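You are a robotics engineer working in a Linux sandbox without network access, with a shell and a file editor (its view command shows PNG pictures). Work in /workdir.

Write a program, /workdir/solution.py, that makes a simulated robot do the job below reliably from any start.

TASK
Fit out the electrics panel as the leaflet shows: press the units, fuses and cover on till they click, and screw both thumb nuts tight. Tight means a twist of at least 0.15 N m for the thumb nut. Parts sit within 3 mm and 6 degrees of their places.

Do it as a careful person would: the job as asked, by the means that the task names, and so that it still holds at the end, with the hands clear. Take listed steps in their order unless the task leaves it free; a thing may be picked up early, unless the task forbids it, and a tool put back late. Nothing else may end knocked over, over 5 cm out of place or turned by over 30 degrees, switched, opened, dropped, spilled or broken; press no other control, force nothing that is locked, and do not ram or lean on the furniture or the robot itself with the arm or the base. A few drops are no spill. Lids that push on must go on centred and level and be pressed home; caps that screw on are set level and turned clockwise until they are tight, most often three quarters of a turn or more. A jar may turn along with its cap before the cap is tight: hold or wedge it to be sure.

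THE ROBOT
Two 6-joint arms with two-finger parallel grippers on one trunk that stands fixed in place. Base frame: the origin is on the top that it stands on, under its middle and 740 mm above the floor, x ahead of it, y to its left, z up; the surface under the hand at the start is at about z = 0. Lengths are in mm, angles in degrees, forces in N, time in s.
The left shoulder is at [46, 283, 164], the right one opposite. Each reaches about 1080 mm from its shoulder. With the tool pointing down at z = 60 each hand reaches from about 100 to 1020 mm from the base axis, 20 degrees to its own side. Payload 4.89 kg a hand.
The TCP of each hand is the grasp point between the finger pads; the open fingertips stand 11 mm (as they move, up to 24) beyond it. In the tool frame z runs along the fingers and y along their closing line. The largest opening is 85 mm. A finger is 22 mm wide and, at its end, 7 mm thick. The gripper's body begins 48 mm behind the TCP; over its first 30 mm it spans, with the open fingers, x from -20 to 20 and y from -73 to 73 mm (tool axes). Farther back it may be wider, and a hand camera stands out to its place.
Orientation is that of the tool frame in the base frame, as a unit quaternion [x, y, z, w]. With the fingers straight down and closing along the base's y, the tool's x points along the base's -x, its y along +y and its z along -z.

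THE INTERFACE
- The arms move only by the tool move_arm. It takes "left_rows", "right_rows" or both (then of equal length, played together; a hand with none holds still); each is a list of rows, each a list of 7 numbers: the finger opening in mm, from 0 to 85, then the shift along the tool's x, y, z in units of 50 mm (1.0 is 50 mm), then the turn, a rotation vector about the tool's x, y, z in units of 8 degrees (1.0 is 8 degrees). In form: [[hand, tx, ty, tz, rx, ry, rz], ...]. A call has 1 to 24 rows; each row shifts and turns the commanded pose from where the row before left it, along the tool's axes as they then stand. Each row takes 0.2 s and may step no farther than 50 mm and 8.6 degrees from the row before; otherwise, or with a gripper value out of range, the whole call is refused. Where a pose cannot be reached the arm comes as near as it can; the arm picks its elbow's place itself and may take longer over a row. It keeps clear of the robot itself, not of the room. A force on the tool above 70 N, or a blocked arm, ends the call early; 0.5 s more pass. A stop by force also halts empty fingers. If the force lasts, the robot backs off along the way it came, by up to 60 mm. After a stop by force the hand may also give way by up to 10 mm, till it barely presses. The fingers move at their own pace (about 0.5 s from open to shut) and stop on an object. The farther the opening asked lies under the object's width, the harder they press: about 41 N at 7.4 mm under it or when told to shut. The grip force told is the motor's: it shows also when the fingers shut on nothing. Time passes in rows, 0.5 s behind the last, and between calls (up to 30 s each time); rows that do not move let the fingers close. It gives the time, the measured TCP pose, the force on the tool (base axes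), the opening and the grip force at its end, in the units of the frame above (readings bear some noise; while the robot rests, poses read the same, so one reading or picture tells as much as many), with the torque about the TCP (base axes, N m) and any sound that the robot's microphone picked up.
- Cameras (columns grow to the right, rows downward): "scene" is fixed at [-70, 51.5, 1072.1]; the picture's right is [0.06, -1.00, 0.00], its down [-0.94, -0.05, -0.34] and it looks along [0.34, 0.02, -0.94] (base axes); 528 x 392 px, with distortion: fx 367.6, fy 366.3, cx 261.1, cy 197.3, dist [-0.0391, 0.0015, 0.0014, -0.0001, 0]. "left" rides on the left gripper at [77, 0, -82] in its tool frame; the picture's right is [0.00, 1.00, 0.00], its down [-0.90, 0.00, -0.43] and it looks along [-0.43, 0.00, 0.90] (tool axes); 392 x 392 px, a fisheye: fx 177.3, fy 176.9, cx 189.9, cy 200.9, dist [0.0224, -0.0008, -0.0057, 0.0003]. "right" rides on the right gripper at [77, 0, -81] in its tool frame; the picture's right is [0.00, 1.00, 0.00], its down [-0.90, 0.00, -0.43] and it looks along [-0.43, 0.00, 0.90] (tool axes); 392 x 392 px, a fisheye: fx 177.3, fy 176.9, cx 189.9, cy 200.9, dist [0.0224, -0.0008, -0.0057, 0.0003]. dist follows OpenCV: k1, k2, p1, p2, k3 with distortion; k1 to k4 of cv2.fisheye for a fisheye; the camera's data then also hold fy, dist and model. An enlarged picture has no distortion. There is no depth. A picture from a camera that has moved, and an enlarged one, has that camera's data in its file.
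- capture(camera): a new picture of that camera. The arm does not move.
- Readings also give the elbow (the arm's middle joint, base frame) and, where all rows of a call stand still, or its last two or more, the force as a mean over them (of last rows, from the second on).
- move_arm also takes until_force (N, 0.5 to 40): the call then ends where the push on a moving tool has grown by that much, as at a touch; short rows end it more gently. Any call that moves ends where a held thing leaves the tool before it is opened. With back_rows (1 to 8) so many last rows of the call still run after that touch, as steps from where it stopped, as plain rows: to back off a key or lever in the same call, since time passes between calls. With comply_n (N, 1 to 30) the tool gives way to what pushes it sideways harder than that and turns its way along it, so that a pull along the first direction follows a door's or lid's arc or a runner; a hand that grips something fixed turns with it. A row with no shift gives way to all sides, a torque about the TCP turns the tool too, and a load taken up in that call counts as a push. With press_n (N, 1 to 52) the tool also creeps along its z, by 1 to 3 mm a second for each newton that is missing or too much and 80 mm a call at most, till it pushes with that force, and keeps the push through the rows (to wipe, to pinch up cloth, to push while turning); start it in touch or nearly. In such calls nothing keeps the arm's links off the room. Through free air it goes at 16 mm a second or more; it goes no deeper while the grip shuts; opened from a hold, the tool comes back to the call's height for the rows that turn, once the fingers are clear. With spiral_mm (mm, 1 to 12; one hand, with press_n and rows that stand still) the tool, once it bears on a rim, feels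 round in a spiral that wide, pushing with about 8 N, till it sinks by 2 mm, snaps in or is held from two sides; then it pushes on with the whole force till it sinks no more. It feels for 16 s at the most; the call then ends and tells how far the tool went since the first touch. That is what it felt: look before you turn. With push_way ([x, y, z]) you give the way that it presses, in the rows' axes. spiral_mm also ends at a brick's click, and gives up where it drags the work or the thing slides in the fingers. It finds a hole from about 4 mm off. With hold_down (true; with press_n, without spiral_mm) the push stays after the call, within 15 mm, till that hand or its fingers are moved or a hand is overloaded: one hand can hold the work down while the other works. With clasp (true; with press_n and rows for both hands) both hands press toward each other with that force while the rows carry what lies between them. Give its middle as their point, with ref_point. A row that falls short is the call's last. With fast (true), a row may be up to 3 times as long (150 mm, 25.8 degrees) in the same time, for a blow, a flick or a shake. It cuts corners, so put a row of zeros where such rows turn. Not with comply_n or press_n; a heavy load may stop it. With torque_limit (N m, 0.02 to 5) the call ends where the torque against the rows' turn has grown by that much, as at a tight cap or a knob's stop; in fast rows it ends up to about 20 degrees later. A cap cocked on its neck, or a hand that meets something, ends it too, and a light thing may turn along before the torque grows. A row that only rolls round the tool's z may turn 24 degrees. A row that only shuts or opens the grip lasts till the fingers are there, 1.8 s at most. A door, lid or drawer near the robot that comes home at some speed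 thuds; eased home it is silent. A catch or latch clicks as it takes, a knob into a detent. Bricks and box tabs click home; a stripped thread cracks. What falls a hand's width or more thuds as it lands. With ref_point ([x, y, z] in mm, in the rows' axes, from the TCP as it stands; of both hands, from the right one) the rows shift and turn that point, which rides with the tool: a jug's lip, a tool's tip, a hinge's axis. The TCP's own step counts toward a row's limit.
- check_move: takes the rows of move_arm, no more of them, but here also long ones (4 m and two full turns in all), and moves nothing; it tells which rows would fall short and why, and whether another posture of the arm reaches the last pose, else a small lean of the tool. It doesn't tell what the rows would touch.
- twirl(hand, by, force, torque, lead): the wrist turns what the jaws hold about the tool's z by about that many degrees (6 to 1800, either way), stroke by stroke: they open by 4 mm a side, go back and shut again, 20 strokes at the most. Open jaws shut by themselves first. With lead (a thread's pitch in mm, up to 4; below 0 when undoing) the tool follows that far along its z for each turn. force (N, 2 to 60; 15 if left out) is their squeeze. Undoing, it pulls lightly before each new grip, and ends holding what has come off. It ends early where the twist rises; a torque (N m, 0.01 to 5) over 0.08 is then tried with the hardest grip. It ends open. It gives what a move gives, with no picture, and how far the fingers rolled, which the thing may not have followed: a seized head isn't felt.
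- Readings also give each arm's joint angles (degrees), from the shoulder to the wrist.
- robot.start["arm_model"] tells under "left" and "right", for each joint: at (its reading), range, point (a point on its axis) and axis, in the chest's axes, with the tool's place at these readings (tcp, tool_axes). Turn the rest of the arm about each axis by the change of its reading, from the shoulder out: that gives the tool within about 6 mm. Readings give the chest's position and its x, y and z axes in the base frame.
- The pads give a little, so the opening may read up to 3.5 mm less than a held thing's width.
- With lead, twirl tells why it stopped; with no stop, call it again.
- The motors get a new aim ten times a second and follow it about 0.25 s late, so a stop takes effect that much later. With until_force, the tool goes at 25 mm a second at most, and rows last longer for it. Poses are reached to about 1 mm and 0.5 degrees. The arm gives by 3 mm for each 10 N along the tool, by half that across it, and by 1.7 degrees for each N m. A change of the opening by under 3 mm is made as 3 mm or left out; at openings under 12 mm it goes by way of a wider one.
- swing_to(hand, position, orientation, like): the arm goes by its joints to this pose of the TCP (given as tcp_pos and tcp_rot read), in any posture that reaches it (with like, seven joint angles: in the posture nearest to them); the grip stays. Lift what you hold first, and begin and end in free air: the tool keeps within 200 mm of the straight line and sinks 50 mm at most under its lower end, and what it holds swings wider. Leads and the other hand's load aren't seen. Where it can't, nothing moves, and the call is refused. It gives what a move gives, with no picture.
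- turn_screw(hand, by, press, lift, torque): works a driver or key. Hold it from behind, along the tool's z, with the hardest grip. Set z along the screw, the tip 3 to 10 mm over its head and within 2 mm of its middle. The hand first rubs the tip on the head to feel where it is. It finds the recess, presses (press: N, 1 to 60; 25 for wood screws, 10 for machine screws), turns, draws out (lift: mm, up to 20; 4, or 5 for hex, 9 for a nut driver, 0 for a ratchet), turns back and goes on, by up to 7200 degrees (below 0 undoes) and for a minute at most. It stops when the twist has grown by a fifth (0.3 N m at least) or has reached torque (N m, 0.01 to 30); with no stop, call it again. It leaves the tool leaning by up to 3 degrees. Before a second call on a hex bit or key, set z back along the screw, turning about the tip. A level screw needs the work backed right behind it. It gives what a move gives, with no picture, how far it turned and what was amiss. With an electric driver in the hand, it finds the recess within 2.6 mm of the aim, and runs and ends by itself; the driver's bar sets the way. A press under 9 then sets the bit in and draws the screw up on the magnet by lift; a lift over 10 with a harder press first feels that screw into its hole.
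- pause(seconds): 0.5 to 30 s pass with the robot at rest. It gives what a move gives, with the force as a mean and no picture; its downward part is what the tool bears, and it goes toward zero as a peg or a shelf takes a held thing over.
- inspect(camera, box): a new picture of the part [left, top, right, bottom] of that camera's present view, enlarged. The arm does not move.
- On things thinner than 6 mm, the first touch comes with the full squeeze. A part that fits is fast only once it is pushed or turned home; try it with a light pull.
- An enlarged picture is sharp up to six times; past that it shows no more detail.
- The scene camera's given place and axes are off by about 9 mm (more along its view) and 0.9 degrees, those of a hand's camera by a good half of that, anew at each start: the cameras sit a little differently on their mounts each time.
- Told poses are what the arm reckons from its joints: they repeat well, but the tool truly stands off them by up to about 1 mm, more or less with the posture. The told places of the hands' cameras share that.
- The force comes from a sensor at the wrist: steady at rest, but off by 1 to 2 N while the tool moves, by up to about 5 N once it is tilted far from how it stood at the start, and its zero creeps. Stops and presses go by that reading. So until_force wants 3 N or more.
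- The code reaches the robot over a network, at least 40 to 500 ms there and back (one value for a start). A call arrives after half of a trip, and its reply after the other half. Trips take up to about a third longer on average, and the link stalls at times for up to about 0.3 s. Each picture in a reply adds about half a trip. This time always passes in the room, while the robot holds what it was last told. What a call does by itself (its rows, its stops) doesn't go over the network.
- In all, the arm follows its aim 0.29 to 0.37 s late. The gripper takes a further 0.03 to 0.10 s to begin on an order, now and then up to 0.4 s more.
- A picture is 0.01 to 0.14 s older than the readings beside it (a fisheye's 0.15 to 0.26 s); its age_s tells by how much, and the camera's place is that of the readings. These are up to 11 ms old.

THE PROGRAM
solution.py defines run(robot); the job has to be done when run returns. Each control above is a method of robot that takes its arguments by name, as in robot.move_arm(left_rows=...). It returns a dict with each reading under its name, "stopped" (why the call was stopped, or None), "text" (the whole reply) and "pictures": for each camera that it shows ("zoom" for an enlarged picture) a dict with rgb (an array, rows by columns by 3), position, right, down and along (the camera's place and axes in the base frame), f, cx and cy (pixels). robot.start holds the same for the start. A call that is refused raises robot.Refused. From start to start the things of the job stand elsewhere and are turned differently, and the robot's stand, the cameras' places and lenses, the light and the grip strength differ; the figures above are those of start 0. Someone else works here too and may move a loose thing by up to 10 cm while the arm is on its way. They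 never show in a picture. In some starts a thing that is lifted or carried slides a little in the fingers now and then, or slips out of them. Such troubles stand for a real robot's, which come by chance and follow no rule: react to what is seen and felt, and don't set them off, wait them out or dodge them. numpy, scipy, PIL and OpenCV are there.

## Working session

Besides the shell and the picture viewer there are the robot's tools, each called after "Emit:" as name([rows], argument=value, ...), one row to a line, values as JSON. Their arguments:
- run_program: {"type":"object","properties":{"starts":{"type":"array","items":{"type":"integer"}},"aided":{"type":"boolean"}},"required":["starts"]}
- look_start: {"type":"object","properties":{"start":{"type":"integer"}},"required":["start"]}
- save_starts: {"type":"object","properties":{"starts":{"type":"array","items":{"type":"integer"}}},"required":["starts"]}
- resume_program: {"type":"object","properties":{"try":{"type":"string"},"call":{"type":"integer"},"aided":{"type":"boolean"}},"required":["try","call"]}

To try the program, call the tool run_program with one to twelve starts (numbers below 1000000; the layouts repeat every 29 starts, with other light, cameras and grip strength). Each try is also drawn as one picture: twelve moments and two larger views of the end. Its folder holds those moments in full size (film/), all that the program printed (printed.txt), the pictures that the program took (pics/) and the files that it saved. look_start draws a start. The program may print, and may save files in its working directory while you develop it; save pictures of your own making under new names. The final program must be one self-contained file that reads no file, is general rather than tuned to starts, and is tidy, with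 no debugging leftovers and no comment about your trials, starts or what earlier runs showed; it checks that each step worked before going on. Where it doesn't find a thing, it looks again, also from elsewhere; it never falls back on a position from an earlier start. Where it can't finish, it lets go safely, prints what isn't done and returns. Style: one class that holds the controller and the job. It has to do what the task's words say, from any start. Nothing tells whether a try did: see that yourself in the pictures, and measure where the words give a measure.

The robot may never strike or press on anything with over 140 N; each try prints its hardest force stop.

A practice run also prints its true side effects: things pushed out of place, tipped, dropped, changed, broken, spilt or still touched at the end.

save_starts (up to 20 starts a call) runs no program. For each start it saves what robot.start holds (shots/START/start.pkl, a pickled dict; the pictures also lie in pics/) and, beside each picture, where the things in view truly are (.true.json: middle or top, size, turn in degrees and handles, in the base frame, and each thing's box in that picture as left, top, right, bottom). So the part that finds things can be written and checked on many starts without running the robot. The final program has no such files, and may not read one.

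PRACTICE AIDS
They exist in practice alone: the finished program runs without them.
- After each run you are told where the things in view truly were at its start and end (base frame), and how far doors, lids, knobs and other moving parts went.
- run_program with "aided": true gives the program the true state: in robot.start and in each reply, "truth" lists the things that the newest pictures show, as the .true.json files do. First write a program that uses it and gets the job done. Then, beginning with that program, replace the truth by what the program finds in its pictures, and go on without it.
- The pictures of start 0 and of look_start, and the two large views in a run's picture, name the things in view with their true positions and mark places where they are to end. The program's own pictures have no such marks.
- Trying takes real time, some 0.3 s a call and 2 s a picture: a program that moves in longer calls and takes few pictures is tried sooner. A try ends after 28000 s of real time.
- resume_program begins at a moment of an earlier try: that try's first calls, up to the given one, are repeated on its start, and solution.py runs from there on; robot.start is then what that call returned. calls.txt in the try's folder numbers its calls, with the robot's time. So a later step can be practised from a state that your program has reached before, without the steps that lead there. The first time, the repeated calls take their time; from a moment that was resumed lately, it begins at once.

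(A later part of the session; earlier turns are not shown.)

View /tmp/a.png

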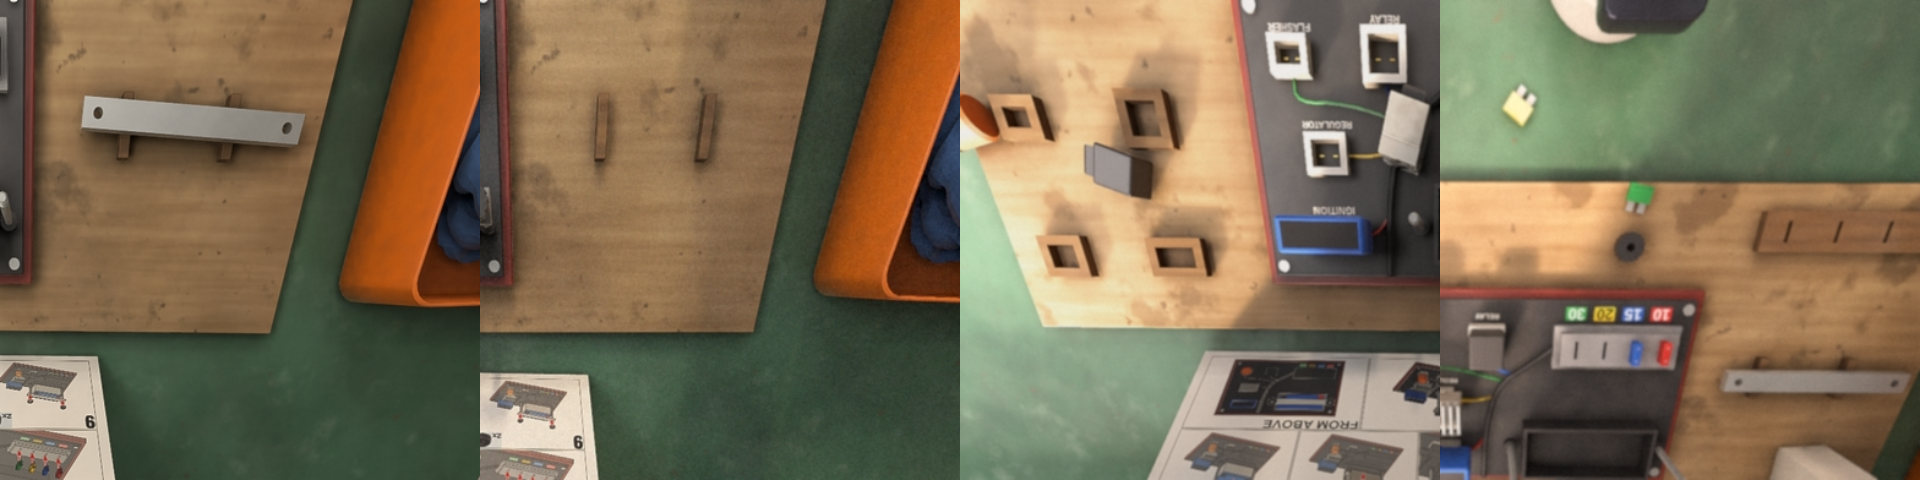

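```bash
cd /workdir/dev; wc -l src/*.py; cat src/n_look.py
```

```text
   282 src/a_geom.py
   112 src/b_edge.py
   167 src/c_arm.py
   121 src/d_things.py
   151 src/e_regions.py
    77 src/f_grasp.py
   229 src/m_move.py
   265 src/n_look.py
   494 src/o_hold.py
   172 src/p_fit.py
    78 src/q_job.py
  2148 total

    def vantages(self, hand, point, radius, count, part):
        """Tool poses from which the hand's camera sees a ball round the point from different sides."""
        options = []
        for yaw, bearing, slant, farther in itertools.product(range(0, 360, 30), (0, -50, 50, -95, 95), (28, 12), (0, 80)):
            way = turn(Z * (yaw + bearing)) @ turn(Y * -slant) @ Z
            T = self.camera_at(hand, point + (225 + radius / 2 + farther) * way, yaw)
            q = solve_arm(hand, T)
            if q is not None:
                aside = angle_between(-way, (T @ self.mount[hand])[:3, 2]) + radius / 3
                options.append((T, q, way, slant / 4 - farther / 10 - 2 * max(aside - 45, 0)))
        if not options:
            return []
        poses, joints, ways, merits = (np.array(column) for column in zip(*options))
        merits += self.random.normal(0, 8 * misses_at(part, point), len(merits))
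        merits[self.room(hand, joints, hand_balls(85), self.obstacles(), self.joints(OTHER[hand])) < 24] = -np.inf
        ring = point + np.c_[outline(6) * min(radius * 0.6, 25), np.full(6, 5)]
        tall = [s for s in self.obstacles(but=part) if s.corners[..., 2].max() > 60]
        chosen, last, spread = [], self.joints(hand), np.full(len(poses), 42.0)
        while len(chosen) < count:
            worth = merits + spread - np.abs((joints - last) * JOINT_SWING).max(1) / (30 if chosen else 60)
            best = worth.argmax()
            if worth[best] < -60:
                break
            eye = (poses[best] @ self.mount[hand])[:3, 3]
            merits[best] = -np.inf
            if np.mean(hidden(ring, eye, tall) | shaded(ring, eye, *self.arms_in_view(hand, joints[best]))) < 0.3:
                chosen.append(poses[best])
                last, spread = joints[best], np.minimum(spread, angle_between(ways, ways[best]))
        return chosen

    def tour(self, hand, point, radius, part):
        """Takes the hand to up to three vantages of a ball round the point, and yields at each."""
        self.make_room(hand, point)
        for T in self.vantages(hand, point, radius, 3, part):
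            try:
                self.go(hand, T, 85, exact=1.9)
            except RuntimeError:
                self.trouble()
                continue
            yield

    def survey(self):
        """Pictures of the whole table from above. Each further survey takes them from somewhat other places."""
        views, shift = [], self.random.uniform(-30, 30, 3) * self.surveyed
        self.surveyed = True
        for hand, place in STATIONS:
            under = np.array([*place, 0.0])
            self.make_room(hand, under)
            self.go(hand, self.camera_at(hand, under + 400 * Z + shift, 0), 85, exact=1.9)
            views += [self.look(hand, under + [30, aside, 0], 175) for aside in (-135, 135)]
        return views

    def panel_views(self, hand, panel):
        """Pairs of pictures of the panel, with the hand turned differently for each."""
        self.make_room(hand, panel[:3, 3])
        pairs = []
        for yaw, ahead, aside in ((-75, -25, 120), (-15, -70, -50), (25, -70, 40), (95, -5, -120)):
            place = apply(panel, (ahead, -aside * SIDE[hand], 300))
            self.go(hand, self.camera_at(hand, place, -yaw * SIDE[hand]), 85, exact=1.9)
            pairs.append([self.look(hand, apply(panel, spot), 95) for spot in PANEL_SPOTS])
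        return pairs

    def sights(self, views, point, radius, blur, solids=(), size=96):
        """The sights of the point in those views that show it."""
        views = [view for view in views if in_picture(view, project(view, point), -radius * view.f / 900)]
        sights = [sight(view, self.cast[view.hand], point, radius, blur, solids, size) for view in views]
        return [s for s in sights if s.shown > 0.15]

    def find_fixture(self, model, views, middle, spread, solids):
        """Where a big thing that stands level is, within the spread (x, y, yaw) of the middle."""
        point = middle + model.hull.mean(0)
        sights = self.sights(views, point, max(spread) + max(model.size) / 2 + 30, 5, solids, 144)
        poses = np.array([pose(middle + [x, y, 0], turn(Z * yaw))
                          for x, y, yaw in self.random.uniform(-1, 1, (500, 3)) * spread])
        scale = coverage(model.skin, poses, sights)[1].mean() * np.mean([s.shown for s in sights] or 0) + 1000

        def merit(some):
            astray = (np.abs(np.c_[some[:, :2, 3] - middle[:2], turn_of(some)[:, 2]]) - spread).clip(0).sum(1)
            return coverage(model.skin, some, sights)[0] / scale + 2 * likeness(model.sketch, some, sights) - astray / 10

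        poses, merits = climb(merit, poses, (16, 16, 0, 0, 0, 3), (24, 16, 10, 8, 6, 4, 4, 3, 3), self.random)
        return poses[0], merits[0]

    def calibrate(self, hand, panel, pairs):
        """Finds from the pairs of views how the hand's camera truly sits, and the panel as this arm reckons it."""
        seen = []
        for views in pairs:
            sights = [s for view, spot in zip(views, PANEL_SPOTS)
                      for s in self.sights([view], apply(panel, spot), 105, 1.5, size=144)]
            poses = jittered(panel[None].repeat(300, 0), (8, 8, 8, 0.2, 0.2, 1.5), self.random)
            poses, _ = climb(lambda some: coverage(PANEL.skin, some, sights)[0], poses, (2.5, 2.5, 4, 0.3, 0.3, 0.8),
                             (12, 8, 6, 4, 4, 3, 3, 3), self.random)
            T, borne = fit_edges(PANEL, poses[0], views, (2.5, 2, 1.5, 1, 1, 0.8), play=0.05, slack=(30,) * 6)
            if borne > 0.4:
                seen.append((views[0].tool, inverse(views[0].camera) @ T))
        if len(seen) < 3:
            raise RuntimeError(f"the {hand} camera did not make out the panel")

        def unpack(x):
            return nudged(self.told_mount[hand], x[:6]), pose((x[6], x[7], 0), turn(Z * x[8]))

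        def misses(x):
            mount, T = unpack(x)
            return np.concatenate([difference(tool @ mount @ there, T) / ([0.6] * 3 + [0.12] * 3) for tool, there in seen]
                                  + [x[:6] / ([8] * 3 + [0.7] * 3)] + [(apply(mount @ there, tips) - tips).ravel() / 0.15 for there in pads])

        pads, tips = [], np.array([[0, 30, 10], [0, -30, 10]])
        x = least_squares(misses, np.r_[np.zeros(6), panel[:2, 3], turn_of(panel)[2]]).x
        self.mount[hand] = unpack(x)[0]
        for opening in (66, 50):
            self.grip(hand, opening)
            self.rest(hand)
            view = self.look(hand, self.tool(hand)[:3, 3], 48)
            view.screens = []
            T, borne = self.refit(pad_shape(self.opening(hand)), view.tool, view, 1.2, (2, 2, 2, 0.3, 0.3, 0.3))
            self.say("pads", hand, round(borne, 2), difference(inverse(view.tool) @ T, np.eye(4)))
            if borne > 0.5:
                pads.append(inverse(view.camera) @ T)
        self.mount[hand], self.panel[hand] = unpack(least_squares(misses, x).x)

    def refit(self, model, T, view, reach, slack):
        """Fits a shape that is nearly at T to one view. The slack is along the axes of the tool that took it."""
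        shifts = np.vstack([np.zeros(2), outline(6) * 1.4 * reach]) @ view.camera[:3, :2].T
        fits = [fit_edges(model, T, [view], reach * np.array([1.4, 1, 0.8, 0.6, 0.5]), 0.05, slack, view.tool[:3, :3], moved(T, shift))
                for shift in shifts]
        return max(fits, key=lambda fit: fit[1] - 0.004 * np.sum((difference(fit[0], T)[:3] / max(slack[:3])) ** 2))

    def settled(self, model, poses, ground):
        """The poses raised or lowered till the shape rests on the ground."""
        points = model.hull[::len(model.hull) // 60 + 1] @ poses[:, :3, :3].transpose(0, 2, 1) + poses[:, None, :3, 3]
        result = poses.copy()
        result[:, 2, 3] -= (points[..., 2] - heights(points, ground)).min(1)
        return result

    def guesses(self, model, point, spread, count):
        """Ways in which a part may lie near the point: mostly on one of its faces, else leaning."""
        faces = np.array([turn(v) for v in ((0, 0, 0), (0, 0, 0), (180, 0, 0), (90, 0, 0), (-90, 0, 0), (0, 90, 0), (0, -90, 0))])
        leans = self.random.normal(0, 25, (count, 3)) * (self.random.random((count, 1)) < 0.6)
        poses = np.tile(pose(point), (count, 1, 1))
        poses[:, :3, :3] = (turn(Z * self.random.uniform(0, 360, (count, 1))) @ turn(leans)
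                            @ faces[self.random.integers(len(faces), size=count)])
        poses[:, :2, 3] += self.random.normal(0, spread / 2, (count, 2))
        return poses

    def search(self, part, views, point, spread, fine):
        """The pose near the point that best explains the views, and how well it does (0 to 1)."""
        model, radius = part.shape, part.radius
        solids = self.obstacles(but=part, near=(point, 250))
        ground = [s for s in solids if gaps(point, [s]) < radius + spread + 10 and s.corners[..., 2].max() < point[2] + radius]
        screens = [s for s in solids if COLOURS.index(s.colour) not in GROUND]
        sights = self.sights(views, point, 1.25 * radius + spread + 5, radius / 14, screens)
        if not sights:
            return None, 0.0
        scale = len(sights) * np.prod(model.size) ** (2 / 3)

        homes = [self.panel[views[0].hand] @ T for T in [part.home, part.seat if part.entered else None] if T is not None]
        homes = [T for T in homes if np.linalg.norm(T[:3, 3] - point) < radius]

        def merit(poses):
            hovering = np.abs(poses[:, 2, 3] - self.settled(model, poses, ground)[:, 2, 3])
            for T in homes:
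                hovering = np.minimum(hovering, np.linalg.norm(poses[:, :3, 3] - T[:3, 3], axis=1))
            return coverage(model.skin, poses, sights)[0] / scale + 1.5 * likeness(model.sketch, poses, sights) - 0.2 * np.log1p((hovering / (4 + radius / 8)) ** 2)

        poses = np.array([*self.settled(model, self.guesses(model, point, spread, 700), ground), *homes * 3])
        step = radius / 10 + spread / 5
        poses, merits = climb(merit, poses, (step, step, step, 14, 14, 14), (70, 50, 40, 30, 24, 20, 16, 16), self.random)
        if not fine:
            sunk = np.mean(gaps(apply(poses[0], model.skin.points), screens) < 0)
            colour = np.divide(*coverage(model.skin, poses[:1], sights))[0]
            return poses[0], 0.6 * colour + likeness(model.sketch, poses[:1], sights)[0] - sunk
        views = [Record(**{**vars(view), "screens": view.screens + self.screens(part, point)}) for view in views]
        reaches = np.array([3, 2.2, 1.6, 1.2, 1, 0.8]) * np.clip(radius / 25, 0.6, 1.4)
        poses, borne = map(np.array, zip(*[fit_edges(model, T, views, reaches) for T in distinct(part, poses)[:5] + homes]))
        best = np.argmax(borne + 0.3 * merit(poses))
        colour = np.divide(*coverage(model.skin, poses, sights))[best]
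        return poses[best], min(borne[best] + 0.5 * colour, 2.4 * borne[best], 0.8 + 2 * colour)

    def in_work_area(self, points):
        """Which points lie on the mat and within the robot's reach, not behind the basket or the leaflet."""
        x, y, _ = apply(inverse(self.panel["right"]), points).T
        return (points[:, 0] > 20) & (y > -540) & (y < 560) & (x < np.where(np.abs(y) < 140, 185, 330))

    def blobs(self, part, views):
        """Places where the views show a patch of about the part's size and colour, the clearest first."""
        skin, solids, size = part.shape.skin, self.obstacles(but=part), np.sort(part.shape.size)
        areas = np.bincount(skin.colours, np.linalg.norm(skin.facing, axis=1))
        floors = [s for s in solids if s.corners[..., 2].max() < 60]
        found = []
        for view, colour in itertools.product(views, np.flatnonzero(areas > 0.2 * areas.sum())):
            eye, shown = view.camera[:3, 3], evidence(view, self.cast[view.hand])[colour].clip(0)
            for s in solids[len(ROOM):] + view.screens:
                corners = s.corners.reshape(-1, 3)
                alike = s.colour == COLOURS[colour] or corners[:, 2].max() > 80 or {s.colour, COLOURS[colour]} == {"dark", "light"}
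                if alike and apply(inverse(view.camera), corners)[:, 2].min() > 20:
                    cv2.fillConvexPoly(shown, cv2.convexHull(project(view, corners).astype(np.int32)), 0)
            sigma = np.sqrt(size[1] * size[2]) / 3 * view.f / eye[2]
            response = cv2.GaussianBlur(shown, (0, 0), sigma) - cv2.GaussianBlur(shown, (0, 0), 2 * sigma)
            peaks = np.argwhere((response > 0.04) & (response == cv2.dilate(response, np.ones((9, 9)))))
            rays = np.c_[(peaks[:, ::-1] - view.centre) / view.f, np.ones(len(peaks))] @ view.camera[:3, :3].T
            points = eye + rays * (10 - eye[2]) / rays[:, 2:]
            points = eye + rays * (heights(points, floors)[:, None] + (size[0] + size[1]) / 4 - eye[2]) / rays[:, 2:]
            fine = self.in_work_area(points) & ~shaded(points, eye, *view.arms) & (gaps(points, solids) > -3)
            fine &= ~hidden(points, eye, self.fixtures["basket"] + self.fixtures["leaflet"], 3.0)
            found += zip(response[tuple(peaks[fine].T)], points[fine])
        places = []
        for _, point in sorted(found, key=lambda blob: -blob[0]):
            if all(np.linalg.norm(point - other) > 0.7 * part.radius + 4 for other in places):
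                places.append(point)
        return places

    def spot_parts(self, views):
        """Finds roughly how the missing parts lie, the large ones first so that nothing small is seen in them."""
        for part in sorted(self.parts, key=lambda part: -np.sort(part.shape.size)[1:].prod()):
            if part.pose is None:
                best = 0.3
                for point in self.blobs(part, views)[:5]:
                    T, quality = self.search(part, views, point, 3 + part.radius / 4, fine=False)
                    quality -= 0.2 * misses_at(part, point)
                    if quality > best:
                        best, part.pose, part.examined = quality, T, False
                self.note_spot(part, best)

    def place_fixtures(self, views, panel):
        """Enters the panel with its board, and the leaflet and the basket that stand by it."""
        solids = placed(PANEL.solids + BOARD, panel)
        leaflet, _ = self.find_fixture(LEAFLET_FOOT, views, apply(panel, (166, 10, 0)), (16, 70, 4), solids)
        basket, _ = self.find_fixture(BASKET, views, apply(panel, (0, 530, 0)), (120, 60, 6), solids)
        self.fixtures.update(room=placed(ROOM, panel) + STAND, unseen=[], panel=solids,
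                             leaflet=placed(LEAFLET, leaflet), basket=placed(BASKET.solids, basket))

    def explore(self):
        """Finds the panel and what stands round it, calibrates both cameras on it, and finds the parts."""
        views = self.survey()
        self.cast = {hand: colour_cast([view for view in views if view.hand == hand]) for hand in HANDS}
        panel, quality = self.find_fixture(PLATE, views, np.array([340.0, -20, 0]), (110, 220, 20), STAND)
        self.say("plate", panel[:2, 3], round(quality, 2))
        if quality < 0.8:
            raise RuntimeError("the panel was not found")
        self.place_fixtures(views, panel)
        for hand in ("right", "left"):
            self.calibrate(hand, panel, self.panel_views(hand, panel))
        for view in views:
            view.camera = view.tool @ self.mount[view.hand]
        self.place_fixtures(views, between(self.panel["left"], self.panel["right"], 0.5))
        self.keep(views)
        self.spot_parts(views)

    def find_again(self, part):
        """Looks for a part round where it was last, and if that fails for all loose parts all over the table."""
        point, part.last_at, seat = part.last_at, None, self.panel["right"] @ part.seat
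        if part.entered and misses_at(part, seat[:3, 3]) < 2:
            part.pose = seat
        elif point is not None:
            hand = self.hands_for(point)[0]
            self.spot_parts([self.look(hand, point, 150) for _ in self.tour(hand, point, 150, part)])
        if part.pose is None:
            views = self.survey()
            for other in self.parts:
                if not other.fitted:
                    other.pose = None
            self.spot_parts(views)
        if part.pose is None:
            raise RuntimeError("it is nowhere to be seen")
```

```bash
cd /workdir/dev; cat src/e_regions.py; cat src/q_job.py
```

```text
# ----------------------------------------------------------------------------
# Finding shapes by their colours. A sight is a view whose pixels tell, for each
# colour, how much they speak for (+1) or against (-1) a surface of that colour.
# ----------------------------------------------------------------------------

COLOUR_WEIGHTS = np.float32([  # for each of the COLOURS, the weights of the terms in colour_terms
    (6.9, 7.8, 14.5, -1.8, -20.8, -3.3, 12.5, 0.1, 18.9, 1.2, 3.7, -0.8, -1.0, 3.9, 5.1, -1.2),
    (4.8, 6.4, -2.6, -0.9, -15.5, 2.9, 6.2, 8.0, -9.6, -0.1, 7.4, 1.9, -0.9, 1.1, 3.8, 2.2),
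    (-0.6, 0.0, 13.2, -0.7, 7.1, -0.4, -1.1, 5.4, 10.3, -3.0, 1.6, 3.3, -0.2, -1.0, -5.9, 0.5),
    (-1.6, 4.4, 7.9, -0.1, 6.5, -1.1, 5.4, 6.0, 5.0, 2.5, 1.3, 2.1, -0.4, -1.4, -2.1, 0.7),
    (-2.9, -1.5, -3.4, 5.8, 1.9, -1.4, 7.7, -20.5, 0.5, 5.4, -4.5, -3.4, 1.5, 0.6, -1.2, 1.5),
    (-4.5, -5.1, -7.5, -1.1, 6.6, 3.5, -6.1, -1.2, 3.4, -4.3, -9.1, 0.7, 1.9, -4.1, 2.4, 0.9),
    (-3.8, -6.7, -2.3, -2.4, 8.9, 2.4, 6.3, 6.6, 1.5, -4.2, -1.6, 5.4, -0.2, 0.6, 3.1, 1.6),
    (2.5, -18.9, -4.9, -1.0, -2.4, -1.9, -7.6, -15.9, -8.5, -3.5, -1.8, -1.0, -0.7, 4.8, 1.7, -4.1),
    (-0.8, 13.7, -14.8, 2.2, 7.7, -0.7, -23.3, 11.3, -21.5, 5.9, 3.1, -8.2, 0.0, -4.6, -6.9, -2.1)])
GROUND = [COLOURS.index("mat"), COLOURS.index("wood")]
GROUND_CHROMA = np.array([(-0.21, -0.15), (0.18, -0.26)])


def chroma(rgb):
    """Two numbers for the colour, whatever the brightness, and one for the brightness."""
    logs = np.log(rgb.astype(np.float32) + 12)
    return logs @ np.float32([[1, 0, 1 / 3], [-1, -1, 1 / 3], [0, 1, 1 / 3]])


def colour_cast(views):
    """How the colours of the mat and the board differ in these pictures from those under white light."""
    pixels = np.vstack([chroma(view.rgb[::6, ::6]).reshape(-1, 3)[:, :2] for view in views])
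    cast = np.zeros(2)
    for width in (0.12, 0.09, 0.07, 0.06, 0.06):
        misses = pixels[:, None] - GROUND_CHROMA - cast
        weights = np.exp(-np.sum(misses ** 2, 2) / (2 * width ** 2))
        cast += np.einsum("ij,ijk->k", weights, misses) / weights.sum()
    return cast


def colour_terms(view, cast):
    """For each pixel: terms made of its colour, its brightness and that of the ground round it."""
    c = chroma(cv2.GaussianBlur(view.rgb, (0, 0), 0.8)) - np.float32([*cast, 4.7])
    few = c[::8, ::8]
    ground = np.exp(-np.sum((few[..., None, :2] - GROUND_CHROMA) ** 2, -1) / (2 * 0.06 ** 2))
    sums = np.dstack([(ground * (few[..., 2:] - [-0.15, 0.15])).sum(-1), ground.sum(-1)])
    sums = cv2.GaussianBlur(sums, (0, 0), 8) + 0.2 * sums.mean((0, 1)) + [0, 1e-3]
    lit = cv2.resize(np.float32(sums[..., 0] / sums[..., 1]), c.shape[1::-1])
    u, v, b = np.moveaxis(c, -1, 0)
    s, d = np.hypot(u, v), b - lit
    return np.dstack([np.ones_like(u), u, v, b, s, d, u * u, u * v, v * v, u * b, v * b, s * b, b * b, u * d, v * d, d * d])


def evidence(view, cast):
    if "evidence" not in view.tones:
        merit = colour_terms(view, cast) @ COLOUR_WEIGHTS.T
        shares = np.exp(merit - merit.max(-1, keepdims=True))
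        shares /= shares.sum(-1, keepdims=True)
        ground = shares[..., GROUND].sum(-1, keepdims=True)
        odds = np.log((shares + 0.02) / (ground + 0.3 * (1 - ground - shares).clip(0) + 0.02))
        view.tones["evidence"] = np.ascontiguousarray((odds / 3).clip(-1, 1).transpose(2, 0, 1)[:GROUND[0]])
    return view.tones["evidence"]


def sight(view, cast, point, radius, blur, solids, size=96):
    """The evidence round the point, blurred by so many mm. What the robot or the solids hide counts for nothing,
    nor does their colour where they lie behind."""
    eye = view.camera[:3, 3]
    distance = np.linalg.norm(point - eye)
    camera = frame(eye, point - eye, view.camera[:3, 0])
    grid = np.stack(np.meshgrid(*[np.linspace(-radius, radius, size)] * 2), -1)
    plane = point + grid @ camera[:3, :2].T
    uv = project(view, plane)
    some = plane[1::3, 1::3].reshape(-1, 3)
    blind = hidden(some, eye, view.screens, 2.0) | shaded(some, eye, *view.arms)
    known = np.ones((GROUND[0], len(some)), bool)
    for s in solids:
        if gaps(eye + np.linspace(0, 1.8, 25)[:, None] * (point - eye), [s]).min() < 1.5 * radius + 20:
            front = hidden(some, eye, [s], 1.0)
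            blind |= front
            if COLOURS.index(s.colour) < len(known):
                known[COLOURS.index(s.colour)] &= ~hidden(eye + 1.8 * (some - eye), eye, [s], 1.0)

    def full(mask):
        return mask.reshape(size // 3, -1).repeat(3, 0).repeat(3, 1)

    shown = in_picture(view, uv, 1) & ~full(blind)
    shown[[0, -1]] = shown[:, [0, -1]] = False
    maps = [sample(plain, uv) * shown for plain in evidence(view, cast)]
    sigma = blur * size / (2 * radius)
    maps = [cv2.GaussianBlur(np.where(full(sure), one, np.minimum(one, 0)), (0, 0), sigma) for one, sure in zip(maps, known)]
    shades = sample(tone(view, max(0.8, 0.7 * radius / size * view.f / distance)), uv)
    du, dv = (cv2.Sobel(shades, cv2.CV_32F, *order) / 8 for order in ((1, 0), (0, 1)))
    streaks = np.dstack([np.sum(dv * dv - du * du, 2), -2 * np.sum(du * dv, 2)])
    streaks *= (shown / (np.sum(du * du + dv * dv, 2) + 0.07 ** 2))[..., None]
    return Record(f=distance * (size - 1) / (2 * radius), size=size, camera=camera, distance=distance,
                  streaks=cv2.GaussianBlur(streaks, (0, 0), sigma) * np.hypot(sigma, 1), maps=np.vstack(maps), shown=shown[size // 3:-size // 3, size // 3:-size // 3].mean())


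def seen_in(s, poses, points):
    """The poses in the sight's frame, the direction toward its eye in theirs, and the points' pixels and nearness."""
    A = np.float32(inverse(s.camera) @ poses)
    v = A[:, :3, :3] @ points.T + A[:, :3, 3:]
    toward = unit(-np.einsum("mij,mi->mj", A[:, :3, :3], v.mean(2))).astype(np.float32)
    near = 1 / np.maximum(v[:, 2], 1)
    u, w = ((v[:, i] * near * np.float32(s.f) + np.float32(s.size - 1) / 2).clip(0, s.size - 1) for i in (0, 1))
    return A, toward, u, w, near


def coverage(skin, poses, sights):
    """For each pose: the evidence summed over the shape as the sights show it, and the shape's area in them."""
    total = np.zeros((2, len(poses)))
    for s in sights:
        _, toward, u, w, near = seen_in(s, poses, skin.points)
        areas = np.maximum(toward @ skin.facing.T, 0) * skin.seen[(toward @ DIRECTIONS.T).argmax(1)] * near ** 2
        found = cv2.remap(s.maps, u, w + np.float32(skin.colours * s.size), cv2.INTER_LINEAR)
        total += np.array([np.sum(areas * found, 1), areas.sum(1)]) * s.distance ** 2
    return total


def likeness(sketch, poses, sights):
    """For each pose: how well the streaks in the sights run along the shape's edges (1 at best)."""
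    total = np.zeros(len(poses))
    for s in sights:
        A, toward, u, w, _ = seen_in(s, poses, sketch.points)
        du, dw = np.moveaxis(A[:, :2, :3] @ sketch.ways.T, 1, 0)
        found = cv2.remap(s.streaks, u, w, cv2.INTER_LINEAR)
        along = (found[..., 0] * (du * du - dw * dw) + found[..., 1] * 2 * du * dw) / (du * du + dw * dw + 1e-6)
        lengths = sketch.lengths[(toward @ DIRECTIONS.T).argmax(1)]
        total += np.sum(lengths * along.clip(-0.3, 1), 1) / (0.7 * lengths.sum(1) + 0.3 * sketch.usual)
    return total / len(sights)


def jittered(poses, spread, random):
    steps = random.normal(size=(len(poses), 6)) * spread * random.uniform(0.2, 1.2, (len(poses), 1))
    result = poses.copy()
    result[:, :3, :3] = turn(steps[:, 3:]) @ poses[:, :3, :3]
    result[:, :3, 3] += steps[:, :3]
    return result


def climb(merit, poses, spread, counts, random, tries=6):
    """Improves ever fewer of the best poses by ever smaller random steps. Returns them, the best first."""
    merits = merit(poses)
    for count, scale in zip(counts, np.geomspace(1, 0.25, len(counts))):
        best = np.argsort(-merits)[:count]
        poses, merits = poses[best], merits[best]
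        trials = jittered(poses.repeat(tries, 0), np.multiply(spread, scale), random)
        gains = merit(trials).reshape(-1, tries)
        better = gains.max(1) > merits
        poses[better] = trials.reshape(-1, tries, 4, 4)[better, gains.argmax(1)[better]]
        merits = np.maximum(merits, gains.max(1))
    return poses[np.argsort(-merits)], -np.sort(-merits)

    # ------------------------------------------------------------------------
    # The job
    # ------------------------------------------------------------------------

    def advance(self, part):
        """Takes the part one step on from wherever it is."""
        held = self.held["left"] or self.held["right"]
        if held and (held is not part or part.snags > 1):
            self.put_down(held)
        elif part.pose is None:
            self.find_again(part)
        elif not held:
            seen_by = self.examine(part)
            part.fitted = part.entered and self.is_home(part, seen_by)
            if not part.fitted:
                self.pick(part, seen_by)
        elif self.best_seating(part) is not None:
            if part.name == "flasher":
                self.measure_plug(part)
            self.insert(part)
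        elif part.passes < 3 and (plan := self.plan_handover(part, -1.3 - 0.4 * part.picks)):
            self.hand_over(part, *plan)
        else:
            self.put_down(part)

    def fit(self, part):
        """Goes on with a part till it is fitted or the tries are used up."""
        self.say("-----", part.name)
        for _ in range(30):
            try:
                self.advance(part)
            except (RuntimeError, ValueError, np.linalg.LinAlgError) as trouble:
                print(f"{part.name}: {trouble}")
                self.trouble()
                part.snags += 1
                for held in filter(None, list(self.held.values())):
                    if not self.is_held(held):
                        self.lose(held, self.tool(held.hand)[:3, 3])
            self.save()
            if part.fitted:
                break
        return part.fitted

    def attempt(self, step, *arguments):
        """Tries a step up to three times. Tells whether it worked."""
        for _ in range(3):
            try:
                step(*arguments)
                return True
            except (RuntimeError, ValueError, np.linalg.LinAlgError) as trouble:
                print(f"{step.__name__}: {trouble}")
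                self.trouble()
        return False

    def finish(self):
        """Fits all parts in their order, then tightens the nuts by turns."""
        if all(part.fitted or self.fit(part) for part in self.parts):
            first, second = self.parts[-2:]
            for nut in (first, second, first):
                self.attempt(self.tighten, nut)

    def do_job(self):
        for part in self.parts:
            self.limit_bites(part)
        if self.attempt(self.explore):
            self.save()
            self.finish()
        for held in filter(None, list(self.held.values())):
            self.attempt(self.put_down, held)
        for hand in sorted(HANDS, key=lambda hand: self.joints(hand)[0]):
            self.attempt(self.park, hand)
        left = [part.name for part in self.parts if not part.fitted or part.name == "thumb nut" and not part.tight]
        print("Not done: " + ", ".join(left) if left else "The panel is fitted out.")


def run(robot):
    PanelFitter(robot).do_job()
```

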